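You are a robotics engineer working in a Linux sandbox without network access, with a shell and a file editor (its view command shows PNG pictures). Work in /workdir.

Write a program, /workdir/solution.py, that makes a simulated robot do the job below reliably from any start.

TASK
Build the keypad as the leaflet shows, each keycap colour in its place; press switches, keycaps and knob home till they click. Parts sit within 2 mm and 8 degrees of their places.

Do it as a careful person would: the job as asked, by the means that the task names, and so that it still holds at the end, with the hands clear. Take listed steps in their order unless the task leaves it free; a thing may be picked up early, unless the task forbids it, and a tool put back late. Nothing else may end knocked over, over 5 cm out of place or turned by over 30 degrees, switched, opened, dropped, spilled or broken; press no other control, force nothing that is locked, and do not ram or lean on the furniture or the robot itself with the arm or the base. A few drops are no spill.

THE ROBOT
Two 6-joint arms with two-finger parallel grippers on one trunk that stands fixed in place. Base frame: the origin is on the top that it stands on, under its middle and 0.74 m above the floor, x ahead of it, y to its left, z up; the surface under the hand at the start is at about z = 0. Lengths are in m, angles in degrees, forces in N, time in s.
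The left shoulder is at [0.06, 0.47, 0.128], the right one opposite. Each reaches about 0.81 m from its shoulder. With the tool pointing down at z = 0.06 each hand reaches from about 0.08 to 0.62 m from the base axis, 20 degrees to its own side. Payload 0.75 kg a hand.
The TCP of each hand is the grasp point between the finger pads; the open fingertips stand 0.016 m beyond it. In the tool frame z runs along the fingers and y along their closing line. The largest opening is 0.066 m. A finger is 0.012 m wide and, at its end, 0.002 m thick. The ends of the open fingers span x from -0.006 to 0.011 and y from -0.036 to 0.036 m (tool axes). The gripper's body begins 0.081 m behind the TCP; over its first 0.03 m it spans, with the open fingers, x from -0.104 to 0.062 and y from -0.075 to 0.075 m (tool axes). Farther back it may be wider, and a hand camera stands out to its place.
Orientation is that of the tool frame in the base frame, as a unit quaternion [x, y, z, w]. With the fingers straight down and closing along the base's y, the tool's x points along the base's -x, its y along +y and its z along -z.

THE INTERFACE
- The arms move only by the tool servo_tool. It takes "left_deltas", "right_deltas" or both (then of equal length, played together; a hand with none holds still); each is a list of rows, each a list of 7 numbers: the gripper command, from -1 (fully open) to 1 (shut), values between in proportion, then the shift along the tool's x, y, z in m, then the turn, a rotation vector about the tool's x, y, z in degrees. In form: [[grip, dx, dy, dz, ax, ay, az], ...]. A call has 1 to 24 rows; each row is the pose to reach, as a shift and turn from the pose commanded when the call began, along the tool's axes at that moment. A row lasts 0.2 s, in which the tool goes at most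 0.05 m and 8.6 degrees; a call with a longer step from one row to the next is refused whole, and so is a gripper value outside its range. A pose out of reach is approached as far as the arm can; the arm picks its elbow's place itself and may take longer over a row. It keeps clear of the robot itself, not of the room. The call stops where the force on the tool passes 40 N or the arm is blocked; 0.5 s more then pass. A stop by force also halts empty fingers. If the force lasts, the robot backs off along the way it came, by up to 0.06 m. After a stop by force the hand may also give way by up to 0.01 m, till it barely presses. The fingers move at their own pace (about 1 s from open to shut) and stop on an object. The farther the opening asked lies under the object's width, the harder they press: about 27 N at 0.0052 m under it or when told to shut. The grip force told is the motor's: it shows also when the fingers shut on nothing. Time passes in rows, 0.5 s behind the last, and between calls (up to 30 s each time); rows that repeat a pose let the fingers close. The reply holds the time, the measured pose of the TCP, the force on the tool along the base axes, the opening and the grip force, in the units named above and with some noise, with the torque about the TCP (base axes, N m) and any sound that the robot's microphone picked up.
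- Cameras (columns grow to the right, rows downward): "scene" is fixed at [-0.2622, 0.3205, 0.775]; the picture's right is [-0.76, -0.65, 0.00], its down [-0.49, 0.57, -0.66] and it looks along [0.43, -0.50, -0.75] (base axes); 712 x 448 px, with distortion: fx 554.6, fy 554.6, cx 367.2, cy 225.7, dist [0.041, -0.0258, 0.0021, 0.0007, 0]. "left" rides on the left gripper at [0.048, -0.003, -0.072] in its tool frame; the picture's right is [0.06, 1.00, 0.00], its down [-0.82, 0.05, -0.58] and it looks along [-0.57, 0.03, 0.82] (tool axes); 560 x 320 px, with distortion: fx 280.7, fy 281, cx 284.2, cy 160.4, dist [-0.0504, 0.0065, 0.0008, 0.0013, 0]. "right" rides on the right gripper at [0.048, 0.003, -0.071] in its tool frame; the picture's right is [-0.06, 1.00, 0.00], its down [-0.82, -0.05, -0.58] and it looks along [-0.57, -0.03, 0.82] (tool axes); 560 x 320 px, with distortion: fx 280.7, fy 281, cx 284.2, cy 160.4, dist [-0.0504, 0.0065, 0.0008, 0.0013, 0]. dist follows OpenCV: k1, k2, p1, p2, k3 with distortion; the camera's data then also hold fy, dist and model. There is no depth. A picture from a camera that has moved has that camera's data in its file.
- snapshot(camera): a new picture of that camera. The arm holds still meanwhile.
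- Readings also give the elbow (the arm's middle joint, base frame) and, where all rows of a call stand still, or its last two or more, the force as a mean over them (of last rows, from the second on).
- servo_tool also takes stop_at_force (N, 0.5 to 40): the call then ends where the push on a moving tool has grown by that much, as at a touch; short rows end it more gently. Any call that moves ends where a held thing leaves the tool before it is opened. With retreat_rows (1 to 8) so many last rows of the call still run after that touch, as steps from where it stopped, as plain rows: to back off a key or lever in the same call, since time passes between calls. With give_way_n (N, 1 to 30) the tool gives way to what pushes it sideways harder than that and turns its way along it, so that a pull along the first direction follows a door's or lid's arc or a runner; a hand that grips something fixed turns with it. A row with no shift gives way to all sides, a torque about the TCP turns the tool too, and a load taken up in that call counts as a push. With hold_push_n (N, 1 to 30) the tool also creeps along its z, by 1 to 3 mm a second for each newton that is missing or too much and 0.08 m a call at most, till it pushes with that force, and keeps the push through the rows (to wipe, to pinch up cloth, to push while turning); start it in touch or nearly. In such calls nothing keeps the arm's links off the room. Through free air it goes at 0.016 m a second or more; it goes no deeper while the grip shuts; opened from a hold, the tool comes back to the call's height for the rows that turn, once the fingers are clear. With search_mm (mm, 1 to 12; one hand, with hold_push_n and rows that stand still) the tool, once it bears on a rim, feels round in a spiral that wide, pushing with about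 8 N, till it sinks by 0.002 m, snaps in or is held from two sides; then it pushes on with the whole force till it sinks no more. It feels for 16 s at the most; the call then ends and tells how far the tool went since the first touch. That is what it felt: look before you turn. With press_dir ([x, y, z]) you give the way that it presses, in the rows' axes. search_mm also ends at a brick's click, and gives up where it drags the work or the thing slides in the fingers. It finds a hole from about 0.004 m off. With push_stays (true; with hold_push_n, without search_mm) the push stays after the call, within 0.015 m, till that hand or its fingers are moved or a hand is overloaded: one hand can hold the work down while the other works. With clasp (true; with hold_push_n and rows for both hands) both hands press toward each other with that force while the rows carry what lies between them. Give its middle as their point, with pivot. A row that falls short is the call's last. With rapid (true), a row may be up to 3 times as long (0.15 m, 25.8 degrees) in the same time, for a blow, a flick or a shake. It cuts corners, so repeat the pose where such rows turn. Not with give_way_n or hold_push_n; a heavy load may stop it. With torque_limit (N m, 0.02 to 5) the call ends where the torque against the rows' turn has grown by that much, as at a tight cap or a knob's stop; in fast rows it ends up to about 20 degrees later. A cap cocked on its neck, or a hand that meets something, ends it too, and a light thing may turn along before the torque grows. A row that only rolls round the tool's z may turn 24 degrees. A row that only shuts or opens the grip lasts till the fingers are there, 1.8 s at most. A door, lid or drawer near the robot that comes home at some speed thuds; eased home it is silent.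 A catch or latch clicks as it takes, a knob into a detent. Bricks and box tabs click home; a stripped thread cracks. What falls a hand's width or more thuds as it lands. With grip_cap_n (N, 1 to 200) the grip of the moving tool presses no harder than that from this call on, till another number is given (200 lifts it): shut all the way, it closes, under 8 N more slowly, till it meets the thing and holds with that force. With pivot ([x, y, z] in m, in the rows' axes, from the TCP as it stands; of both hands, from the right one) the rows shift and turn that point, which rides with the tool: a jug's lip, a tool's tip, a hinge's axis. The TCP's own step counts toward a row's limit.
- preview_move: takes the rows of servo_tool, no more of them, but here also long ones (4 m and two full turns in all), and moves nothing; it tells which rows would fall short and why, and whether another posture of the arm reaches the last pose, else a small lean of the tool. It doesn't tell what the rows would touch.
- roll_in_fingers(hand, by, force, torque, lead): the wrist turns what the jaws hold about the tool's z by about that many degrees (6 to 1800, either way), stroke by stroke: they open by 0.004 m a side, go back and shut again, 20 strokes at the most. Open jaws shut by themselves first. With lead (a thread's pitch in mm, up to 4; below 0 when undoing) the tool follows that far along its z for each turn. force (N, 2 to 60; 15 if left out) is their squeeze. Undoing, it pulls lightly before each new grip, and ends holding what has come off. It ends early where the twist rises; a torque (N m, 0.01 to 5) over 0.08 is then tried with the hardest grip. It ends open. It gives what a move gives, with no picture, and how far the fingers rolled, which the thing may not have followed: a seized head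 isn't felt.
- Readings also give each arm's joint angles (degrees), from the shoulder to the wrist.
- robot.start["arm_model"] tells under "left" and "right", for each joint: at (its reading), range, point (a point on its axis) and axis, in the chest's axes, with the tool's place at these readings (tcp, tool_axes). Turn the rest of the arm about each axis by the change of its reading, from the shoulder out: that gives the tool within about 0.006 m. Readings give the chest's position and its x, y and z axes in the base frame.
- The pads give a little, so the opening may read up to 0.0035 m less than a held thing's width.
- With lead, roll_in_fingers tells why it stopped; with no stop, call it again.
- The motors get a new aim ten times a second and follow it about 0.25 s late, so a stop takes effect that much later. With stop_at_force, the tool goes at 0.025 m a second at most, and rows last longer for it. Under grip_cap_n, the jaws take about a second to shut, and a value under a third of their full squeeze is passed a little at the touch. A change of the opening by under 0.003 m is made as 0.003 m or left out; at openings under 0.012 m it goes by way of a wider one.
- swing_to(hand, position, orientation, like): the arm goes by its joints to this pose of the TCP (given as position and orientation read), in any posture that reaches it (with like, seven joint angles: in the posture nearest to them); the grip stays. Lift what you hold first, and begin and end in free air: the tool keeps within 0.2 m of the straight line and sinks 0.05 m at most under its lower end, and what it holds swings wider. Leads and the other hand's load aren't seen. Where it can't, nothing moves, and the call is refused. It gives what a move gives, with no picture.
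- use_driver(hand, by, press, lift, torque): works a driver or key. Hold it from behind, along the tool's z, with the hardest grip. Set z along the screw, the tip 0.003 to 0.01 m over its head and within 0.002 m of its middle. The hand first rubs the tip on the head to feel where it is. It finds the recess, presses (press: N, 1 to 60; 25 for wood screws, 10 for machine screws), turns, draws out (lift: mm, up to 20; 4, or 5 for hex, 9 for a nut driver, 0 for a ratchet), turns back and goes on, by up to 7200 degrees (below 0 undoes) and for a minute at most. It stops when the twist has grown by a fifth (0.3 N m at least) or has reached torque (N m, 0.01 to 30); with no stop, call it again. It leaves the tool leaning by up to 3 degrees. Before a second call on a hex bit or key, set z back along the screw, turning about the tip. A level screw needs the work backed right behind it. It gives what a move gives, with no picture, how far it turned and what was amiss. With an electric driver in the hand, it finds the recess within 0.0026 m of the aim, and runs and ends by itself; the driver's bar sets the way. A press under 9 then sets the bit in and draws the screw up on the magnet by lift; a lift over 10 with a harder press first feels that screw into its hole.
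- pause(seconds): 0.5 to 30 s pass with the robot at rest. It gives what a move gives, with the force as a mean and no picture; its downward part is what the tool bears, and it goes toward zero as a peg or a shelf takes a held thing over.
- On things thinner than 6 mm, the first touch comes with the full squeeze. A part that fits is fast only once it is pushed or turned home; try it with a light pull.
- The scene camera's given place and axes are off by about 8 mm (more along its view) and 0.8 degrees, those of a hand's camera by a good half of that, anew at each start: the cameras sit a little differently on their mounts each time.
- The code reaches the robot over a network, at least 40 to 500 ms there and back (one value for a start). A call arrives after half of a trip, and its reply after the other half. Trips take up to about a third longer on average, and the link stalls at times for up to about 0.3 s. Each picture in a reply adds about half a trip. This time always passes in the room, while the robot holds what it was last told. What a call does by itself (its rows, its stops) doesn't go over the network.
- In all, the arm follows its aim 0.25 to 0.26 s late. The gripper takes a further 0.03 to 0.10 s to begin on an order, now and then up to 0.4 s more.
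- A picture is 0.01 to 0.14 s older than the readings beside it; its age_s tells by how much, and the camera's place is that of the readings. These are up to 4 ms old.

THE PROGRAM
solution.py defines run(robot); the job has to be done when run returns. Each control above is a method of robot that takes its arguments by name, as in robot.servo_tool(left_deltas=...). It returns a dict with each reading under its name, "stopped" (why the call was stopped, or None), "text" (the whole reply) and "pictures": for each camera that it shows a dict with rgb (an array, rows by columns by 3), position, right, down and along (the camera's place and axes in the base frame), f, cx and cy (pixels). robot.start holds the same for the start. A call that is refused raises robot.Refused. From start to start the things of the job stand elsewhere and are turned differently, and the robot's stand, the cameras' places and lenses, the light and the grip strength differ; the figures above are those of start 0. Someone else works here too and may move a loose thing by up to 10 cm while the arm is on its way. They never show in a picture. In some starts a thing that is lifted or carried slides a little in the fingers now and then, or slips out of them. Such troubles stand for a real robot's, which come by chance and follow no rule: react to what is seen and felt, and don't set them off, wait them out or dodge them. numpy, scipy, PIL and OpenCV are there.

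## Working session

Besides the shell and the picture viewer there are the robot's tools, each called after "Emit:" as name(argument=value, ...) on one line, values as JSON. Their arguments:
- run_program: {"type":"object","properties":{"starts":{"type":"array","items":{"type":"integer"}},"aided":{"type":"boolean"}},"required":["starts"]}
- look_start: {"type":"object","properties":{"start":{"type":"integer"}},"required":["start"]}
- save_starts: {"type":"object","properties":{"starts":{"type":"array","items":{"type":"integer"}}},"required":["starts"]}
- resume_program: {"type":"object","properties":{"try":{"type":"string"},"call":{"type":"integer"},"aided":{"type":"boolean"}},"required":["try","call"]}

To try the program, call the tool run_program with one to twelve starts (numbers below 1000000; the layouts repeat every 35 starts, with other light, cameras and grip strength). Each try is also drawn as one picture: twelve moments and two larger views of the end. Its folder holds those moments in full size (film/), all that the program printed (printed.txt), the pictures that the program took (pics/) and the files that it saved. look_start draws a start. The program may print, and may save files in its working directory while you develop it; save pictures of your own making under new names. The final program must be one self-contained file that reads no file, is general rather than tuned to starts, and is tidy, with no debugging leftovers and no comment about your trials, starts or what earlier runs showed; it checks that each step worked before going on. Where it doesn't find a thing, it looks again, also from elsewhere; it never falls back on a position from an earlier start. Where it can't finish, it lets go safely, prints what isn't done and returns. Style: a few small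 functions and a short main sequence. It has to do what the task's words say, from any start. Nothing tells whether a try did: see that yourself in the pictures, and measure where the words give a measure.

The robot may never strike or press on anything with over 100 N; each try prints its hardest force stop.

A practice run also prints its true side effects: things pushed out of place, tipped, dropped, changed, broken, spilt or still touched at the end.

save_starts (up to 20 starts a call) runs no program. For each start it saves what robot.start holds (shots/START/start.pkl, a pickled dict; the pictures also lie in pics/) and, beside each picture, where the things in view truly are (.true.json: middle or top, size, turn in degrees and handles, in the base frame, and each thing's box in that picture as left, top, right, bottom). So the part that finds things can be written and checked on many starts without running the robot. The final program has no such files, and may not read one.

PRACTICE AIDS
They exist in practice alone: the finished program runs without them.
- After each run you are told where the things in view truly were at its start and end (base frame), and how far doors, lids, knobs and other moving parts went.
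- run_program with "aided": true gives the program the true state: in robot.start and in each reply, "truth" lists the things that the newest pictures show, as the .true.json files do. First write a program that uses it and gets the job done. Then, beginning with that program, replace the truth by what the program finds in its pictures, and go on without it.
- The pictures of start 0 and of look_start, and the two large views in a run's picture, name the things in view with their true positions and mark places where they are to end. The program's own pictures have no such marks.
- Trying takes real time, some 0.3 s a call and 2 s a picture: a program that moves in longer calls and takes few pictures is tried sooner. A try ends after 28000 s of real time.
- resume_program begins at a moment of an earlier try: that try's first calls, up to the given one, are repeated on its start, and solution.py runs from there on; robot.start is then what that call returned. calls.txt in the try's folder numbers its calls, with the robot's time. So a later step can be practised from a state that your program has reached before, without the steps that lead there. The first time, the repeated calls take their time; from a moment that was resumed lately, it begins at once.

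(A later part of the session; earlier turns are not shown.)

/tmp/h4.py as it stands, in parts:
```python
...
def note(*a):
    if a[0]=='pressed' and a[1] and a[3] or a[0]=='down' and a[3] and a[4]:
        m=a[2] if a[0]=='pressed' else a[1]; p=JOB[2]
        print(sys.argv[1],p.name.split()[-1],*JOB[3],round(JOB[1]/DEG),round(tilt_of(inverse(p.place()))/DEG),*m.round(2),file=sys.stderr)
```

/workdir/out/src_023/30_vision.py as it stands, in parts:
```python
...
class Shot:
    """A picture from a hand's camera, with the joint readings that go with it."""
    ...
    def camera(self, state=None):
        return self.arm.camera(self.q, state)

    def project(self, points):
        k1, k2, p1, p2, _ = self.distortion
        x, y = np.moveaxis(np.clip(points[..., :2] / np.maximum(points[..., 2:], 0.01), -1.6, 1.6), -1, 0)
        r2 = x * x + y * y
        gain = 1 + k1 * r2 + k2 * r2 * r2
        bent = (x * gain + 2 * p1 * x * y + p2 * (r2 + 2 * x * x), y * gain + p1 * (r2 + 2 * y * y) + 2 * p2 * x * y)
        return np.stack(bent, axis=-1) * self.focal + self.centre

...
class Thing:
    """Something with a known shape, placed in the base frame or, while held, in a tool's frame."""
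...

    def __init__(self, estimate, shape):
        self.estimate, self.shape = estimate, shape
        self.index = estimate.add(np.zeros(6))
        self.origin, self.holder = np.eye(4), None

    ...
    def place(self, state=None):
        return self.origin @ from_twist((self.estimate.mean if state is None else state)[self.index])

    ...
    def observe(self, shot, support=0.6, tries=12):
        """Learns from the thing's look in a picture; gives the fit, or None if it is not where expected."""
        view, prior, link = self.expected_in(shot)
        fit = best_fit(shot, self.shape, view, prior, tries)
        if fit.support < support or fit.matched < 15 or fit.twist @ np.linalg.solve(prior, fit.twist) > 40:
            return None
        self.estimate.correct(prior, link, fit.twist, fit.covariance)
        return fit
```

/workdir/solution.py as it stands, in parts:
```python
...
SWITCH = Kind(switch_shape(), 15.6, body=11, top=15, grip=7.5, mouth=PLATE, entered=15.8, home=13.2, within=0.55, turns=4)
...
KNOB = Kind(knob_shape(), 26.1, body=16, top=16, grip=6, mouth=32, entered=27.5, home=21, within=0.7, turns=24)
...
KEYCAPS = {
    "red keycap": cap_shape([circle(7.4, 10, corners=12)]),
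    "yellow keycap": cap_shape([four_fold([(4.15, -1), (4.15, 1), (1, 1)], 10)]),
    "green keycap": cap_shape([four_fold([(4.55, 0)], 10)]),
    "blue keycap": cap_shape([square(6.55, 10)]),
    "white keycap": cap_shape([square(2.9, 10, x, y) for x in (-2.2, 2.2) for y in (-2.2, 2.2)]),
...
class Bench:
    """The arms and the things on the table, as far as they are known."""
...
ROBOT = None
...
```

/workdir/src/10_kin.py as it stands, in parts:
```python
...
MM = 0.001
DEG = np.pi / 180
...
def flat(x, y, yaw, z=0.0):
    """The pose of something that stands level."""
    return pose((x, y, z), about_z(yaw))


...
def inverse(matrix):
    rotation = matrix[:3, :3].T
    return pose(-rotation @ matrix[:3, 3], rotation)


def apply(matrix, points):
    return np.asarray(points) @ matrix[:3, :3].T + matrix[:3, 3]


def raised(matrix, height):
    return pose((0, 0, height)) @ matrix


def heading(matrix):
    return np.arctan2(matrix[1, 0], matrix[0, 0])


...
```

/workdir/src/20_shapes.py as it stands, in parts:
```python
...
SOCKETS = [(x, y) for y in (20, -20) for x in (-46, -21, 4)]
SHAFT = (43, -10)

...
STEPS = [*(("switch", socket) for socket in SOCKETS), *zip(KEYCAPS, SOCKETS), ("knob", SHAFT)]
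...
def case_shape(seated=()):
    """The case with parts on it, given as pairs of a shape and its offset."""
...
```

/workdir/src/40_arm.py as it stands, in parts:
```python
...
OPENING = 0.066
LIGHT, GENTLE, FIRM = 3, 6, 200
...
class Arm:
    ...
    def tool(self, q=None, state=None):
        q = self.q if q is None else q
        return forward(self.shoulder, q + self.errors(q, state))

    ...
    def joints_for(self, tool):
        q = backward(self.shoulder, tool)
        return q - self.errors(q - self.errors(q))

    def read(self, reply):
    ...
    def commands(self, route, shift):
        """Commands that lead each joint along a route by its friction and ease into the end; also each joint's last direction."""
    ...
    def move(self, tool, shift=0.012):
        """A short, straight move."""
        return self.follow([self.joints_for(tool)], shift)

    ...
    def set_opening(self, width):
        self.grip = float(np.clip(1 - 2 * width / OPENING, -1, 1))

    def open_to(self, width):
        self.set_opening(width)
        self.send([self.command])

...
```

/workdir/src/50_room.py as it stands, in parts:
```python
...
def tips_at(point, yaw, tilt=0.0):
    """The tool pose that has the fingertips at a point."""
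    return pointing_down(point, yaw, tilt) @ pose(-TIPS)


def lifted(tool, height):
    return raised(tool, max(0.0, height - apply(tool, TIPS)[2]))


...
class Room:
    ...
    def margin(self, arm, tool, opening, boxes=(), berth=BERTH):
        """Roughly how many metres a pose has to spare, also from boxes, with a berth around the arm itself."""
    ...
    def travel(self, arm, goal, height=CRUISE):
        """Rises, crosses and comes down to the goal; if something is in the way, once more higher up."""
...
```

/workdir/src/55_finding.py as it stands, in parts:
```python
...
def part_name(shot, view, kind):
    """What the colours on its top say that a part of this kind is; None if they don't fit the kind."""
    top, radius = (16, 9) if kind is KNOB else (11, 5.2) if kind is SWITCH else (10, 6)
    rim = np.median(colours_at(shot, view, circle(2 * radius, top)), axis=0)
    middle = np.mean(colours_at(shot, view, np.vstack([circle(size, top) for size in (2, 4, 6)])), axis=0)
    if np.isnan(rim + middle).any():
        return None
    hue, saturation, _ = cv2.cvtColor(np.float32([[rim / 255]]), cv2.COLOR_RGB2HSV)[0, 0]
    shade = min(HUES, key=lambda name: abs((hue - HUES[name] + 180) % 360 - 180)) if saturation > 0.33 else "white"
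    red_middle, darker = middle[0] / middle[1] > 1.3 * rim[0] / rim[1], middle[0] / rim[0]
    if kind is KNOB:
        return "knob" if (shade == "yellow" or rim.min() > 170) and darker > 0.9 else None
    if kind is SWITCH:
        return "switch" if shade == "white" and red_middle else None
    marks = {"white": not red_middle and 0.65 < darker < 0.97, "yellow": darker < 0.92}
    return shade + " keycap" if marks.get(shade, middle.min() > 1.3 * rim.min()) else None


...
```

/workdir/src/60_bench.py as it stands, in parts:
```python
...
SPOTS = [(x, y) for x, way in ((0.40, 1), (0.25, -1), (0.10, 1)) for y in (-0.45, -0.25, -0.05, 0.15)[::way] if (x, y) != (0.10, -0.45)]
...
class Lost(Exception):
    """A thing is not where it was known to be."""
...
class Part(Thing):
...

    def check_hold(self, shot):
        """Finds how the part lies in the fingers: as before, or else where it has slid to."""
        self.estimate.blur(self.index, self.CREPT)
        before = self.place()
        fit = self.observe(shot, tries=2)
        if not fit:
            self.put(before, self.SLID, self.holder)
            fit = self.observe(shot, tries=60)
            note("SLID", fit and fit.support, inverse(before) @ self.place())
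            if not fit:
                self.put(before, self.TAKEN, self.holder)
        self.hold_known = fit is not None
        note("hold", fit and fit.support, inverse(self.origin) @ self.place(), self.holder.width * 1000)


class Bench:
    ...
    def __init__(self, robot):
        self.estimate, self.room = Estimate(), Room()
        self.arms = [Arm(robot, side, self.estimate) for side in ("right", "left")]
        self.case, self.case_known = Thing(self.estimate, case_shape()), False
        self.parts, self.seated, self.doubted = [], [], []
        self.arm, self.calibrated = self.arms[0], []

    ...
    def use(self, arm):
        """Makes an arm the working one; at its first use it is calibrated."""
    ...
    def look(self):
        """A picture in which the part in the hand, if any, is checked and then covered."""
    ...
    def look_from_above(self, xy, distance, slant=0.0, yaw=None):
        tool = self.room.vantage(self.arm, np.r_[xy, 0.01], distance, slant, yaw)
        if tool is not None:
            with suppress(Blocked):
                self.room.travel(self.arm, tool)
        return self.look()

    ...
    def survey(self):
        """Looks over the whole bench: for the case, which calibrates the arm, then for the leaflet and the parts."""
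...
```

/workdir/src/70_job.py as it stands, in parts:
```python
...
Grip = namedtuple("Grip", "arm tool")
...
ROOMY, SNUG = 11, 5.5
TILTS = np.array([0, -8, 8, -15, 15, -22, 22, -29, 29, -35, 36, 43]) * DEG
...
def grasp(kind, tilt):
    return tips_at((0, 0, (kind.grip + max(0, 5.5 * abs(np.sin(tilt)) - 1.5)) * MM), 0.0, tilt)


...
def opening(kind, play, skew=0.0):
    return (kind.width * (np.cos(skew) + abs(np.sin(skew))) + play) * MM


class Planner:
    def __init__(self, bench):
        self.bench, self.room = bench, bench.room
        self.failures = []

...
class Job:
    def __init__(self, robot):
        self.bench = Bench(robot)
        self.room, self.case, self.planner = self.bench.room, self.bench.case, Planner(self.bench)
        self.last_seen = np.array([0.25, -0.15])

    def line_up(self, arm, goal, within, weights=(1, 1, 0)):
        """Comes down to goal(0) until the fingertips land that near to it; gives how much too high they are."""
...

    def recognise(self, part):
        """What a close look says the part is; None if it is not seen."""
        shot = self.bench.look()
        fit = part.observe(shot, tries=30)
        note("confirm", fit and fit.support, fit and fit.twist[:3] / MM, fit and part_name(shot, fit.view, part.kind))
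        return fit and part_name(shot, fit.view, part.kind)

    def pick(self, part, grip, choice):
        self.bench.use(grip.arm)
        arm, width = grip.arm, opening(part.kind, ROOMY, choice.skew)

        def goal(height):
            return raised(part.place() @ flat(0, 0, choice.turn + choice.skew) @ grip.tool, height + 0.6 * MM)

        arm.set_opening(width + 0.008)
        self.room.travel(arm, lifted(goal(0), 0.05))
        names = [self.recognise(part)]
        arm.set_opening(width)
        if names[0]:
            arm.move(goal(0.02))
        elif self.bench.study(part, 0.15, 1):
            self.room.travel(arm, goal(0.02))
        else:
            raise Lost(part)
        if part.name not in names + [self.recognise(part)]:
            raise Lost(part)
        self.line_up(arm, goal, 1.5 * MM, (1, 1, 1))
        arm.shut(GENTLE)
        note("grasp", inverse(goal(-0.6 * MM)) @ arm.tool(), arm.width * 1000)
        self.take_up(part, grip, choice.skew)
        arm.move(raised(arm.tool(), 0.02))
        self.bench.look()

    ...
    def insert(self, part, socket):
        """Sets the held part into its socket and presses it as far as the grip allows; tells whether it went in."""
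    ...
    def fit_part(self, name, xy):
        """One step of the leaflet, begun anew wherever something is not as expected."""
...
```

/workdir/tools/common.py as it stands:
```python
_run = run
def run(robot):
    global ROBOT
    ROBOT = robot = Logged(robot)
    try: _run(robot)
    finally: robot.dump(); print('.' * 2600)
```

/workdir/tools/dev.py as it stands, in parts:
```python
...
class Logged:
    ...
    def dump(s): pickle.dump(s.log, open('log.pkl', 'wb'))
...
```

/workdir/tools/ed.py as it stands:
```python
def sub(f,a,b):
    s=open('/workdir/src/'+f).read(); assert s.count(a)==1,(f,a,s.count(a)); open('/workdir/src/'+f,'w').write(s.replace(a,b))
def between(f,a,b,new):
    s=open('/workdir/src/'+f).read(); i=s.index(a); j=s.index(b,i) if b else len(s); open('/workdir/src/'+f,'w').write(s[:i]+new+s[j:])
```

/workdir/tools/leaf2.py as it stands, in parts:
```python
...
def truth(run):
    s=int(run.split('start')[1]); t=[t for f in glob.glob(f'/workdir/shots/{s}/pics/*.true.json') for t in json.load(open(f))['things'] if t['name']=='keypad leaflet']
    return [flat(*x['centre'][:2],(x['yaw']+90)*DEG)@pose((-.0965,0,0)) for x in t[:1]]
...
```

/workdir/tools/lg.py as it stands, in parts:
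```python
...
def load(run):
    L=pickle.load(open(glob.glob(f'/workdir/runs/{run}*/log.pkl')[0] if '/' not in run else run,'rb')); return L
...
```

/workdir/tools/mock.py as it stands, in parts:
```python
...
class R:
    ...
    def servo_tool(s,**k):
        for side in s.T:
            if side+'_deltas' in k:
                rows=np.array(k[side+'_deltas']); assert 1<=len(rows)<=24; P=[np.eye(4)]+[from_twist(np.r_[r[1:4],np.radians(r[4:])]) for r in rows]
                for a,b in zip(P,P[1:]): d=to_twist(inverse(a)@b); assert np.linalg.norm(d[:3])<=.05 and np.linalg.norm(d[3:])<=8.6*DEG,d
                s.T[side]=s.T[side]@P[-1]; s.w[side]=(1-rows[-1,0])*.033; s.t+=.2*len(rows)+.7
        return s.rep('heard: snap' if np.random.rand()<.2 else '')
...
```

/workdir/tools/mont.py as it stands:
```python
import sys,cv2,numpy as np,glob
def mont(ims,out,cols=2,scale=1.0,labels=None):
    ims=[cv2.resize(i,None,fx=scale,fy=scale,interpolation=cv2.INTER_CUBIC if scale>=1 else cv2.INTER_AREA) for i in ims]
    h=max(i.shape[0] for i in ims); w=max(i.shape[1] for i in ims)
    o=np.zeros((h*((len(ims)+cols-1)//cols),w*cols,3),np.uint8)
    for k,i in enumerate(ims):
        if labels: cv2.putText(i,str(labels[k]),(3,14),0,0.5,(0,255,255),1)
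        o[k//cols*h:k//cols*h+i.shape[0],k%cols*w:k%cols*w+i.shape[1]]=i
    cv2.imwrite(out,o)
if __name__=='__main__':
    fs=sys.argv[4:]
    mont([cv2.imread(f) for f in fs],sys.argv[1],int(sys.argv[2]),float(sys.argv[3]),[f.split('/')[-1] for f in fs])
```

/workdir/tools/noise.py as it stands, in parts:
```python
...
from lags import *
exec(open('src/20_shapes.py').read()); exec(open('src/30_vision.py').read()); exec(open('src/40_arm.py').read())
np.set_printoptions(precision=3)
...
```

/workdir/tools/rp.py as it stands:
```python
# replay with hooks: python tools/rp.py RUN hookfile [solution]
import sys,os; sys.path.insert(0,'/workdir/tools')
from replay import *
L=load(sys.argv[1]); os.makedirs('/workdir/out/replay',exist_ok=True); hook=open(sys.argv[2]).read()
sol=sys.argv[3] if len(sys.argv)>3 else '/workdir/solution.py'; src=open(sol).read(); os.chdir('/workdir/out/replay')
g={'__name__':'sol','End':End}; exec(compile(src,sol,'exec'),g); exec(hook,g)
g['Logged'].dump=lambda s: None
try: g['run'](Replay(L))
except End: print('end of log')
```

```bash
cd /workdir && cat > /tmp/e.py <<'EOF'
exec(open('tools/ed.py').read())
sub('20_shapes.py','SHAFT = (43, -10)','SHAFT = (42.25, -10.15)')
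sub('30_vision.py','''    def __init__(self, estimate, shape):
        self.estimate, self.shape = estimate, shape
''','''    def __init__(self, estimate, shape, fewest_points=15):
        self.estimate, self.shape, self.fewest_points = estimate, shape, fewest_points
''')
sub('30_vision.py','fit.matched < 15 or','fit.matched < self.fewest_points or')
sub('60_bench.py','Thing(self.estimate, case_shape()), False','Thing(self.estimate, case_shape(), 45), False')
sub('55_finding.py','and darker > 0.9 else None','and darker > 0.7 else None')
between('70_job.py','''    def recognise(self, part):''','''        self.line_up(arm, goal, 1.5 * MM, (1, 1, 1))''','''    def pick(self, part, grip, choice):
        bench, arm, width = self.bench, grip.arm, opening(part.kind, ROOMY, choice.skew)

        def goal(height):
            return raised(part.place() @ flat(0, 0, choice.turn + choice.skew) @ grip.tool, height + 0.6 * MM)

        bench.use(arm)
        arm.set_opening(width + 0.008)
        self.room.travel(arm, lifted(goal(0), 0.05))
        if part.recognised(bench.look()):
            arm.set_opening(width)
            arm.move(goal(0.02))
        elif part.recognised(bench.look_from_above(part.place()[:2, 3], 0.15, 24 * DEG, heading(arm.tool()) + 2)):
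            arm.set_opening(width)
            self.room.travel(arm, goal(0.02))
        else:
            raise Lost(part)
        part.recognised(bench.look())
''')
sub('60_bench.py','''    def check_hold(self, shot):''','''    def recognised(self, shot):
        """Finds the part more exactly in a close picture; tells whether it is there and what it was taken for."""
        fit = self.observe(shot, 0.45, tries=30)
        note("confirm", fit and fit.support, fit and fit.twist[:3] / MM, fit and part_name(shot, fit.view, self.kind))
        return fit is not None and part_name(shot, fit.view, self.kind) == self.name

    def check_hold(self, shot):''')
EOF
python /tmp/e.py; cat > tools/drop.py <<'EOF'
def run(robot):
    job = Job(robot); b = job.bench; b.survey(); rng = np.random.default_rng(int(abs(robot.start['left_position'][0]) * 1e4))
    for name, xy in STEPS[:2] + STEPS[6:7]: job.fit_part(name, xy)
    for part in list(b.parts):
        try:
            b.arm.squeeze = GENTLE
            grips = [Grip(b.arms[0], grasp(part.kind, t)) for t in TILTS]
            takes = job.planner.takes([part], grips, (0.0,)); i = int(np.argmin([t[0] for t in takes]))
            if takes[i][0] == np.inf: continue
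            job.pick(part, grips[i], takes[i][2]); arm = b.arm
            for k in range(200):
                over = rng.random() < .3
                xy = b.case.place()[:2, 3] + rng.normal(0, .02, 2) if over else np.array([rng.uniform(.18, .38), rng.uniform(-.35, .05)])
                a = rng.uniform(0, 6.28); d = np.array([np.cos(a), np.sin(a), 0]) * .05; yaw, tilt = rng.uniform(0, 6.28), rng.uniform(-35, 43) * DEG
                A, B = (tips_at(np.r_[xy, .06] + s * d, yaw, tilt) for s in (-1.5, .5))
                if min(job.room.margin(arm, t, .04) for t in (A, B)) > .005: break
            job.room.travel(arm, A)
            rows = arm.rows(arm.commands([arm.joints_for(B)], .03)[0])
            for r in rows[1:]: r[0] = 0.0
            arm.read(robot.servo_tool(right_deltas=rows, grip_cap_n=200)); arm.command = arm.q; arm.upset = True; arm.grip = 0.
            note('DROP', part.name, xy * 1000)
            b.parts.remove(part)
        except (Lost, Blocked, Slipped) as e:
            note('FAIL', part.name, repr(e))
            if part in b.parts: b.parts.remove(part)
            b.arm.open_to(.04)
    b.arm.open_to(OPENING); truth = {}; out = []
    def keep(shot, what):
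        for t in robot.last.get('truth', []): truth[(t['name'], *np.round(t['centre'][:2], 2))] = t
        out.append(dict(n=robot.n, what=what, image=cv2.imencode('.png', shot.image.astype(np.uint8))[1], clear=shot.clear, focal=shot.focal, centre=shot.centre, dist=shot.distortion, camera=shot.camera(), truth=robot.last.get('truth'), case=b.case.place(), seated=[(p.name, xy) for p, xy in b.seated], leaflets=b.room.leaflets))
    for spot in SPOTS: keep(b.look_from_above(spot, 0.2), None)
    for key, t in list(truth.items()):
        if t['name'].endswith(('switch', 'keycap', 'knob')) and -.55 < t['centre'][1] < .25 and t['centre'][2] > 0:
            keep(b.look_from_above(np.array(t['centre'][:2]), 0.15), t)
            keep(b.look_from_above(np.array(t['centre'][:2]), 0.15, 24 * DEG, heading(b.arm.tool()) + 2), t)
    pickle.dump(out, open('fallen.pkl', 'wb'))
EOF
tools/build.sh tools/drop.py tools/common.py; python - <<'EOF'
import pickle,glob
for f in glob.glob('/workdir/runs/01*/log.pkl')[:30]:
    L=pickle.load(open(f,'rb'))
    if 'truth' in L[0][2]: print(f,type(L[0][2]['truth']),str(L[0][2]['truth'])[:300]); break
EOF
grep -rn "truth" tools/*.py | head -5 | cut -c1-200
```

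```text
1617 solution.py
/workdir/runs/015_start11/log.pkl <class 'list'> [{'name': 'keypad case', 'centre': [0.337, -0.03, 0.016], 'size': [0.132, 0.078, 0.032], 'yaw': -98.0, 'tilt': 0, 'foot_top_z': [0.0, 0.032]}, {'name': 'key switch', 'centre': [0.161, -0.176, 0.008], 'size': [0.016, 0.016, 0.015], 'yaw': -149.0, 'tilt': 0, 'foot_top_z': [0.0, 0.015]}, {'name': 'red 
tools/crops.py:7:    for nm,n,cam,cp,truth,mount,w in V:
tools/crops.py:9:        s=Shot(a,p); s.cover_fingers(); out.append((s,cam,truth))
tools/dev.py:8:        s._r = robot; s.start = robot.start; s.Refused = robot.Refused; s.log = [('start', {}, robot.start)]; s.truth = {}; s.now = 0; s.n = 0
tools/drop.py:27:    b.arm.open_to(OPENING); truth = {}; out = []
tools/drop.py:29:        for t in robot.last.get('truth', []): truth[(t['name'], *np.round(t['centre'][:2], 2))] = t
```

Emit:
run_program(starts=[1,4,10,24], aided=true)

```text
start 1: the program ran to its end; ended at 773 s after 460 calls; force stops 0; side effects: none; picture: runs/031_start1/film.png
truly, at the start (base frame, m): keypad case middle [0.198, -0.243, 0.016], turned -177.0 degrees; key switch middle [0.181, 0.031, 0.008], turned 92.0 degrees; red keycap middle [0.18, -0.152, 0.005], turned -151.0 degrees; key switch middle [0.262, -0.094, 0.008], turned -135.0 degrees; yellow keycap middle [0.068, -0.226, 0.005], turned -83.0 degrees; key switch middle [0.11, -0.003, 0.008], turned 136.0 degrees; green keycap middle [0.255, -0.158, 0.005], turned 140.0 degrees; key switch middle [0.225, -0.025, 0.008], turned -35.0 degrees; blue keycap middle [0.255, -0.352, 0.005], turned -78.0 degrees; key switch middle [0.062, -0.074, 0.008], turned 40.0 degrees; white keycap middle [0.119, -0.143, 0.005], turned -29.0 degrees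; key switch middle [0.073, -0.175, 0.008], turned 139.0 degrees; purple keycap middle [0.155, -0.344, 0.005], turned -142.0 degrees; volume knob middle [0.277, -0.034, 0.008], turned -74.0 degrees; clock leaflet middle [0.517, 0.46, 0.133], turned -90.0 degrees; gold cover plate middle [0.323, 0.46, 0.014], turned -88.0 degrees
truly, at the end (base frame, m): keypad case middle [0.198, -0.243, 0.016], turned -177.0 degrees; key switch middle [0.165, -0.037, 0.008], turned 92.0 degrees; red keycap middle [0.245, -0.261, 0.03], turned -87.0 degrees; yellow keycap middle [0.241, -0.02, 0.005], turned 65.0 degrees; key switch middle [0.268, -0.296, 0.008], turned 159.0 degrees; green keycap middle [0.314, -0.194, 0.005], turned -12.0 degrees; key switch middle [0.22, -0.262, 0.021], turned -87.0 degrees; blue keycap middle [0.287, -0.193, 0.005], turned -98.0 degrees; key switch middle [0.321, -0.119, 0.008], turned -69.0 degrees; white keycap middle [0.341, -0.166, 0.005], turned -168.0 degrees; key switch middle [0.302, -0.321, 0.008], turned -62.0 degrees; purple keycap middle [0.282, -0.076, 0.005], turned -165.0 degrees; volume knob middle [0.339, -0.336, 0.008], turned -107.0 degrees; gold cover plate middle [0.323, 0.46, 0.014], turned -88.0 degrees; cover rest middle [0.323, 0.46, 0.006], turned -90.0 degrees; clock leaflet middle [0.517, 0.46, 0.133], turned -90.0 degrees
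................................................................................................................................................................................................................................................................................................................................................................................................................................................................................................................................................................................................................................................................................................................................................................................................................................................................................................................................................................................................................................................................................................................................................................................................................................................................................................................................................................................................................................................................................................................................................................................................................................................................................................................................................................................................................................................................................................................................................................................................................................................................................................................................................................................................................................................................................................................................................................................................................................................................................................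...................................................................................................

start 4: the program ran to its end; ended at 693 s after 493 calls; force stops 0; side effects: none; picture: runs/031_start4/film.png
truly, at the start (base frame, m): keypad case middle [0.245, -0.143, 0.016], turned -174.0 degrees; key switch middle [0.145, -0.132, 0.008], turned 104.0 degrees; red keycap middle [0.371, -0.085, 0.005], turned 107.0 degrees; key switch middle [0.442, -0.039, 0.008], turned -109.0 degrees; yellow keycap middle [0.386, -0.3, 0.005], turned 136.0 degrees; key switch middle [0.332, 0.159, 0.008], turned 39.0 degrees; green keycap middle [0.236, -0.267, 0.005], turned 65.0 degrees; key switch middle [0.318, 0.067, 0.008], turned 138.0 degrees; blue keycap middle [0.346, -0.157, 0.005], turned -160.0 degrees; key switch middle [0.178, -0.009, 0.008], turned 60.0 degrees; white keycap middle [0.367, -0.236, 0.005], turned -140.0 degrees; key switch middle [0.256, -0.042, 0.008], turned -96.0 degrees; purple keycap middle [0.445, -0.288, 0.005], turned 18.0 degrees; volume knob middle [0.379, -0.426, 0.008], turned 175.0 degrees; red power module middle [0.273, 0.26, 0.008], turned -96.0 degrees; blue timer module middle [0.333, 0.26, 0.006], turned -82.0 degrees
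truly, at the end (base frame, m): keypad case middle [0.245, -0.143, 0.016], turned -174.0 degrees; key switch middle [0.265, -0.192, 0.007], turned -60.0 degrees; red keycap middle [0.293, -0.158, 0.03], turned 95.0 degrees; key switch middle [0.352, -0.432, 0.007], turned -53.0 degrees; yellow keycap middle [0.204, -0.03, 0.005], turned -82.0 degrees; key switch middle [0.317, -0.185, 0.007], turned 79.0 degrees; green keycap middle [0.301, -0.327, 0.005], turned -80.0 degrees; key switch middle [0.118, -0.264, 0.008], turned -124.0 degrees; blue keycap middle [0.231, -0.001, 0.005], turned 23.0 degrees; key switch middle [0.293, -0.158, 0.021], turned 6.0 degrees; white keycap middle [0.401, -0.117, 0.005], turned -95.0 degrees; key switch middle [0.268, -0.161, 0.021], turned -174.0 degrees; purple keycap middle [0.355, -0.172, 0.005], turned -4.0 degrees; volume knob middle [0.242, -0.02, 0.013], turned 117.0 degrees; gold cover plate middle [0.423, 0.51, 0.014], turned -88.0 degrees; round buzzer middle [0.333, 0.335, 0.006], turned -90.0 degrees
..................................................................................................................................................................................................................................................................................................................................................................................................................................................................................................................................................................................................................................................................................................................................................................................................................................................................................................................................................................................................................................................................................................................................................................................................................................................................................................................................................................................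.................................................................................................................................................................................................................................................................................................................................................................................................................................................................................................................................................................................................................................................................................................................................................................................................................................................................................................................................................................................................................................................................................................................................................................................................................

start 10: the program ran to its end; ended at 757 s after 521 calls; force stops 0; side effects: none; picture: runs/031_start10/film.png
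truly, at the start (base frame, m): keypad case middle [0.276, -0.117, 0.016], turned 20.0 degrees; key switch middle [0.38, -0.088, 0.008], turned -156.0 degrees; red keycap middle [0.285, -0.373, 0.005], turned 144.0 degrees; key switch middle [0.317, 0.031, 0.008], turned -173.0 degrees; yellow keycap middle [0.272, -0.457, 0.005], turned -30.0 degrees; key switch middle [0.467, -0.051, 0.008], turned -112.0 degrees; green keycap middle [0.418, -0.138, 0.005], turned -105.0 degrees; key switch middle [0.251, -0.014, 0.008], turned 37.0 degrees; blue keycap middle [0.319, -0.218, 0.005], turned -91.0 degrees; key switch middle [0.144, 0.053, 0.008], turned -106.0 degrees; white keycap middle [0.145, -0.214, 0.005], turned -141.0 degrees; key switch middle [0.326, -0.026, 0.008], turned 39.0 degrees; purple keycap middle [0.469, -0.212, 0.005], turned 16.0 degrees; volume knob middle [0.387, 0.016, 0.008], turned 62.0 degrees; blue timer module middle [0.333, 0.26, 0.006], turned -82.0 degrees; red power module middle [0.273, 0.26, 0.008], turned -96.0 degrees
truly, at the end (base frame, m): keypad case middle [0.276, -0.118, 0.016], turned 20.0 degrees; key switch middle [0.249, -0.106, 0.021], turned -160.0 degrees; red keycap middle [0.226, -0.115, 0.03], turned -160.0 degrees; key switch middle [0.364, -0.103, 0.008], turned 37.0 degrees; yellow keycap middle [0.223, -0.248, 0.008], turned 123.0 degrees; key switch middle [0.189, -0.297, 0.007], turned 9.0 degrees; green keycap middle [0.247, 0.066, 0.005], turned 162.0 degrees; key switch middle [0.226, -0.115, 0.021], turned 111.0 degrees; blue keycap middle [0.394, -0.045, 0.005], turned -108.0 degrees; key switch middle [0.284, -0.22, 0.007], turned 174.0 degrees; white keycap middle [0.225, -0.142, 0.023],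 turned -88.0 degrees; key switch middle [0.158, 0.107, 0.008], turned 159.0 degrees; purple keycap middle [0.282, -0.1, 0.023], turned 57.0 degrees; volume knob middle [0.24, -0.054, 0.008], turned -44.0 degrees; round buzzer middle [0.333, 0.335, 0.006], turned -90.0 degrees; black sleeve middle [0.388, 0.335, 0.01], turned 90.0 degrees
...........................................................................................................................................................................................................................................................................................................................................................................................................................................................................................................................................................................................................................................................................................................................................................................................................................................................................................................................................................................................................................................................................................................................................................................................................................................................................................................................................................................................................................................................................................................................................................................................................................................................................................................................................................................................................................................................................................................................................................................................................................................................................................................................................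........................................................................................................................................................................................................................................................................................................................................................................................................................................................

start 24: the program ran to its end; ended at 620 s after 497 calls; force stops 0; side effects: none; picture: runs/031_start24/film.png
truly, at the start (base frame, m): keypad case middle [0.289, -0.065, 0.016], turned 179.0 degrees; key switch middle [0.425, -0.164, 0.008], turned -5.0 degrees; red keycap middle [0.205, -0.379, 0.005], turned 101.0 degrees; key switch middle [0.317, 0.053, 0.008], turned 94.0 degrees; yellow keycap middle [0.267, -0.367, 0.005], turned -89.0 degrees; key switch middle [0.321, -0.283, 0.008], turned 145.0 degrees; green keycap middle [0.402, -0.207, 0.005], turned -145.0 degrees; key switch middle [0.4, -0.311, 0.008], turned -152.0 degrees; blue keycap middle [0.408, -0.445, 0.005], turned 172.0 degrees; key switch middle [0.219, -0.162, 0.008], turned -21.0 degrees; white keycap middle [0.207, -0.513, 0.005], turned 10.0 degrees; key switch middle [0.448, 0.005, 0.008], turned -113.0 degrees; purple keycap middle [0.456, -0.447, 0.005], turned -125.0 degrees; volume knob middle [0.352, -0.378, 0.008], turned -140.0 degrees; red power module middle [0.273, 0.21, 0.008], turned -96.0 degrees; blue timer module middle [0.333, 0.21, 0.006], turned -82.0 degrees
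truly, at the end (base frame, m): keypad case middle [0.288, -0.065, 0.016], turned 179.0 degrees; key switch middle [0.236, -0.244, 0.008], turned 170.0 degrees; red keycap middle [0.334, -0.086, 0.03], turned 179.0 degrees; key switch middle [0.18, -0.14, 0.007], turned -53.0 degrees; yellow keycap middle [0.307, -0.058, 0.023], turned -98.0 degrees; key switch middle [0.334, -0.086, 0.021], turned 179.0 degrees; green keycap middle [0.309, -0.118, 0.005], turned -20.0 degrees; key switch middle [0.309, -0.085, 0.021], turned 178.0 degrees; blue keycap middle [0.407, -0.2, 0.005], turned -128.0 degrees; key switch middle [0.456, -0.109, 0.008], turned 93.0 degrees; white keycap middle [0.203, -0.023, 0.005], turned -45.0 degrees; key switch middle [0.345, 0.028, 0.008], turned 82.0 degrees; purple keycap middle [0.268, -0.125, 0.005], turned 60.0 degrees; volume knob middle [0.308, -0.173, 0.008], turned 99.0 degrees; clock base middle [0.303, 0.46, 0.024], turned -90.0 degrees; gold cover plate middle [0.423, 0.46, 0.014], turned -88.0 degrees
........................................................................................................................................................................................................................................................................................................................................................................................................................................................................................................................................................................................................................................................................................................................................................................................................................................................................................................................................................................................................................................................................................................................................................................................................................................................................................................................................................................................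...........................................................................................................................................................................................................................................................................................................................................................................................................................................................................................................................................................................................................................................................................................................................................................................................................................................................................................................................................................................................................................................................................................................................................................................................................
```

```bash
cd /workdir && cat > tools/fl.py <<'EOF'
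import glob,pickle,sys,time
sys.path.insert(0,'/workdir/tools')
from mont import mont
exec(''.join(open(f).read() for f in sorted(glob.glob('/workdir/src/*.py'))))
np.set_printoptions(precision=2,suppress=True,linewidth=200)
def note(*a): pass
def mk(r):
    s=Shot.__new__(Shot); s.image=cv2.imdecode(r['image'],1).astype(np.float32); s.clear=r['clear'].copy(); s.focal=r['focal']; s.centre=r['centre']; s.distortion=r['dist']; s._maps=None; s.camera=lambda: r['camera']; return s
def records(pat='031*'):
    return [dict(r,run=f.split('/')[-2]) for f in sorted(glob.glob(f'/workdir/runs/{pat}/fallen.pkl')) for r in pickle.load(open(f,'rb'))]
def crop(s,xyz,half=45):
    c=s.project(apply(inverse(s.camera()),xyz)).astype(int); im=np.pad(s.image,((300,300),(300,300),(0,0)))
    c=c.clip(-200,700)+300; return im[c[1]-half:c[1]+half,c[0]-half:c[0]+half,::-1].astype(np.uint8).copy()
EOF
python - <<'EOF'
exec(open('/workdir/tools/fl.py').read())
R=[r for r in records() if r['what']]
import collections
print(collections.Counter((r['what']['name'].split()[-1],r['what']['tilt'],r['what']['centre'][2]) for r in R[::2]))
R=[r for r in R if r['what']['tilt']>3 or .021<r['what']['centre'][2]<.028]
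mont([crop(mk(r),r['what']['centre']) for r in R],'/workdir/out/m.png',8,2.2,['%s %d'%(r['what']['name'][:6],r['what']['tilt']) for r in R])
EOF
```

```text
Counter({('keycap', 0, 0.005): 12, ('switch', 0, 0.008): 8, ('switch', 0, 0.021): 8, ('keycap', 0, 0.03): 4, ('keycap', 180, 0.005): 4, ('switch', 99, 0.007): 3, ('keycap', 0, 0.023): 3, ('knob', 0, 0.008): 2, ('switch', 139, 0.007): 2, ('keycap', 97, 0.008): 1, ('switch', 78, 0.008): 1, ('knob', 180, 0.008): 1, ('switch', 127, 0.007): 1, ('switch', 90, 0.008): 1, ('knob', 153, 0.013): 1})
```

View /workdir/out/m.png

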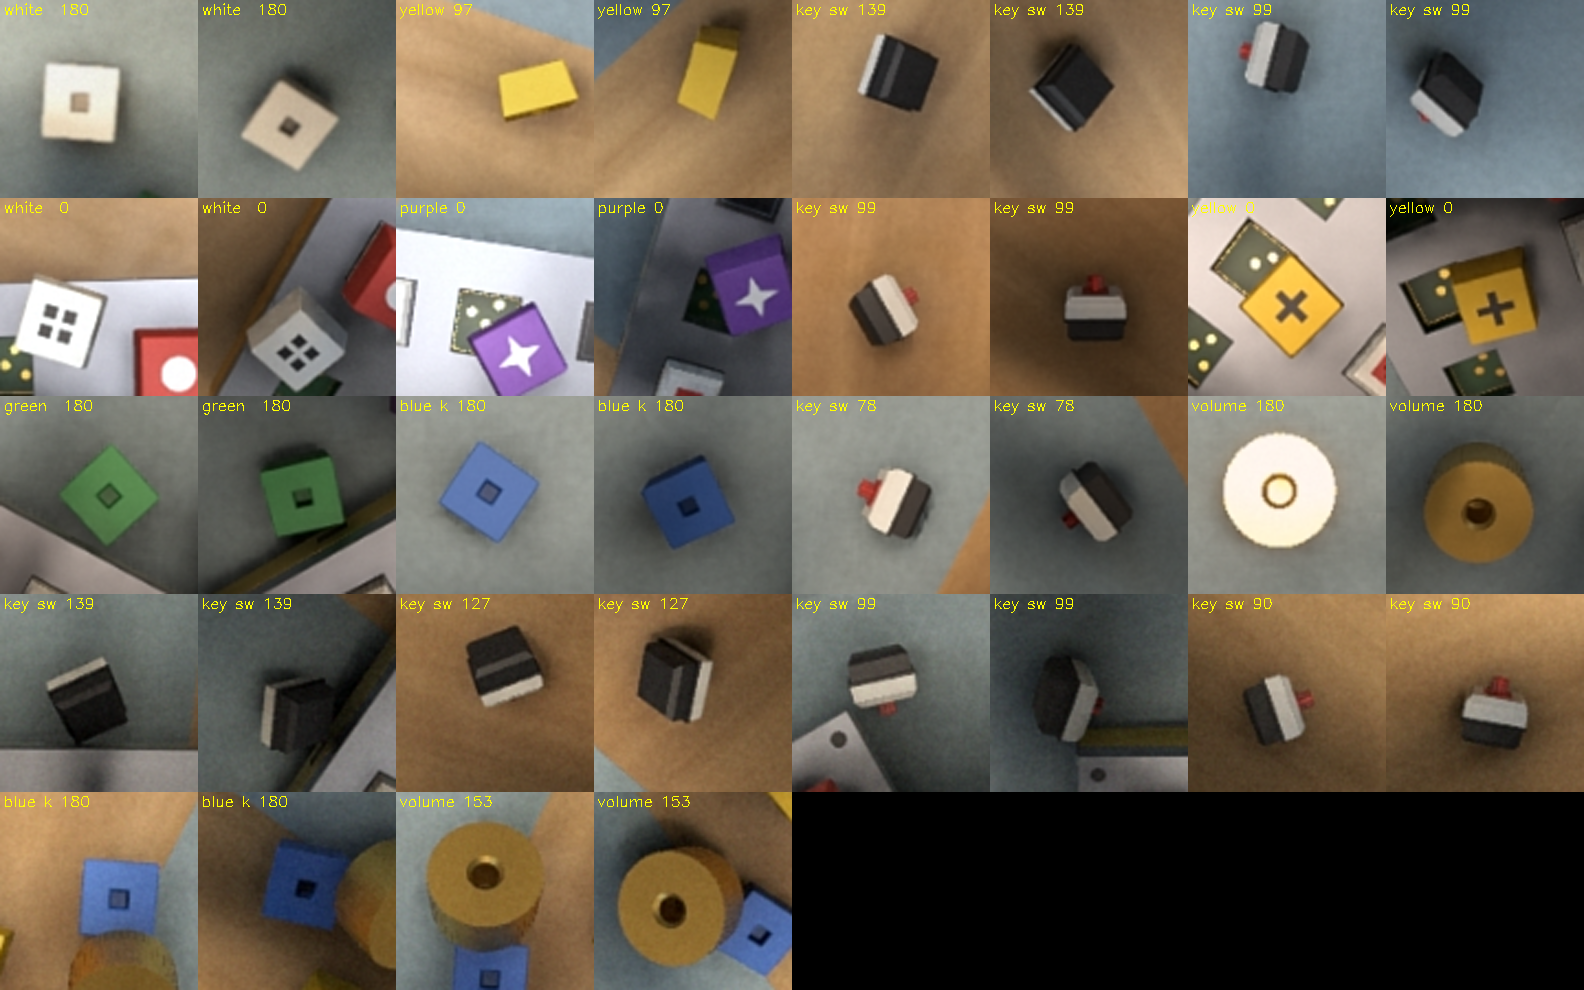

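```bash
cd /workdir && cat > /tmp/h5.py <<'EOF'
import sys,pickle
_obs=Thing.observe; REC=[]; SUR=[]
def rec(shot,**k): return dict(n=ROBOT.n,image=cv2.imencode('.png',shot.image.astype(np.uint8))[1],clear=cv2.imencode('.png',shot.clear)[1],focal=shot.focal,centre=shot.centre,dist=shot.distortion,camera=shot.camera(),**k)
def obs(s,shot,*a,**k):
    fit=_obs(s,shot,*a,**k)
    if fit and hasattr(s,'name') and not s.holder: REC.append(rec(shot,name=s.name,view=fit.view,support=fit.support))
    return fit
Thing.observe=obs
_sp=Bench.spot_parts
def sp(s,shots):
    _sp(s,shots)
    if len(shots)>3: SUR.extend(rec(x,parts=[(p.name,p.place(),p.trust) for p in s.parts],case=s.case.place()) for x in shots)
Bench.spot_parts=sp
import atexit; atexit.register(lambda: pickle.dump((REC,SUR),open('/workdir/out/close_%s.pkl'%sys.argv[1],'wb')))
EOF
(for r in 027_start6 027_start13 027_start17 027_start26 030_start15 030_start16 030_start18 030_start19 030_start8 030_start23; do echo $r; done) | xargs -P2 -I{} sh -c 'OMP_NUM_THREADS=1 python tools/rp.py {} /tmp/h5.py /workdir/runs/{}/solution.py 2>&1 >/dev/null' | tail -3; sed -i "s/s.clear=r\['clear'\].copy()/s.clear=r['clear'].copy() if r['clear'].size>100000 else cv2.imdecode(r['clear'],0)/" tools/fl.py
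python - <<'EOF'
exec(open('/workdir/tools/fl.py').read())
import collections
D=collections.defaultdict(list)
for f in glob.glob('/workdir/out/close_*.pkl'):
    for r in pickle.load(open(f,'rb'))[0]:
        s=mk(r); m=np.zeros(s.clear.shape,np.uint8); sh=KEYCAPS.get(r['name'],SWITCH.shape if r['name']=='switch' else KNOB.shape)
        for i,solid in enumerate(sh.solids): cv2.fillConvexPoly(m,cv2.convexHull(s.project(apply(r['view'],solid*MM)).round().astype(np.int32)),i+1)
        tot=s.image.sum(2)+20; med=np.median(tot[s.clear>0]); F=np.stack([(s.image[...,0]-s.image[...,1])/tot,(s.image[...,2]-s.image[...,1])/tot,np.log(tot/med)],-1)
        for i in range(len(sh.solids)):
            k=cv2.erode((m==i+1).astype(np.uint8),np.ones((3,3) if i else (2,2)))>0
            if k.sum()>3: D[r['name'],i].append(F[k])
for k,v in sorted(D.items()):
    meds=np.array([np.median(x,0) for x in v]); a=np.vstack(v); print(k,len(v),'med',np.median(meds,0),'sd of meds',meds.std(0),'pix iqr/1.35',(np.percentile(a,75,0)-np.percentile(a,25,0))/1.35, 'lo/hi',np.percentile(a[:,2],[5,95]))
EOF
```

```text
('blue keycap', 0) 22 med [-0.08  0.18 -0.46] sd of meds [0.01 0.03 0.22] pix iqr/1.35 [0.03 0.05 0.38] lo/hi [-1.24  0.35]
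('green keycap', 0) 20 med [-0.18 -0.18 -0.6 ] sd of meds [0.02 0.03 0.17] pix iqr/1.35 [0.05 0.06 0.34] lo/hi [-1.31  0.29]
('knob', 0) 26 med [ 0.1  -0.18 -0.05] sd of meds [0.01 0.01 0.28] pix iqr/1.35 [0.02 0.02 0.46] lo/hi [-1.05  0.43]
('purple keycap', 0) 18 med [ 0.11  0.18 -0.52] sd of meds [0.01 0.01 0.22] pix iqr/1.35 [0.03 0.03 0.33] lo/hi [-1.07  0.16]
('red keycap', 0) 32 med [ 0.33 -0.02 -0.69] sd of meds [0.02 0.01 0.2 ] pix iqr/1.35 [0.08 0.02 0.35] lo/hi [-1.29  0.2 ]
('switch', 0) 80 med [ 0.   -0.02 -1.31] sd of meds [0.03 0.02 0.37] pix iqr/1.35 [0.03 0.03 0.4 ] lo/hi [-1.96 -0.69]
('switch', 1) 125 med [ 0.01 -0.01  0.03] sd of meds [0.01 0.02 0.18] pix iqr/1.35 [0.02 0.02 0.27] lo/hi [-0.56  0.37]
('switch', 2) 125 med [ 0.34 -0.02 -0.65] sd of meds [0.05 0.01 0.24] pix iqr/1.35 [0.06 0.02 0.3 ] lo/hi [-1.22 -0.21]
('white keycap', 0) 19 med [ 0.01 -0.02  0.03] sd of meds [0.01 0.01 0.15] pix iqr/1.35 [0.01 0.02 0.39] lo/hi [-0.82  0.37]
('yellow keycap', 0) 20 med [ 0.11 -0.26 -0.25] sd of meds [0.02 0.01 0.17] pix iqr/1.35 [0.03 0.04 0.3 ] lo/hi [-1.07  0.09]
```

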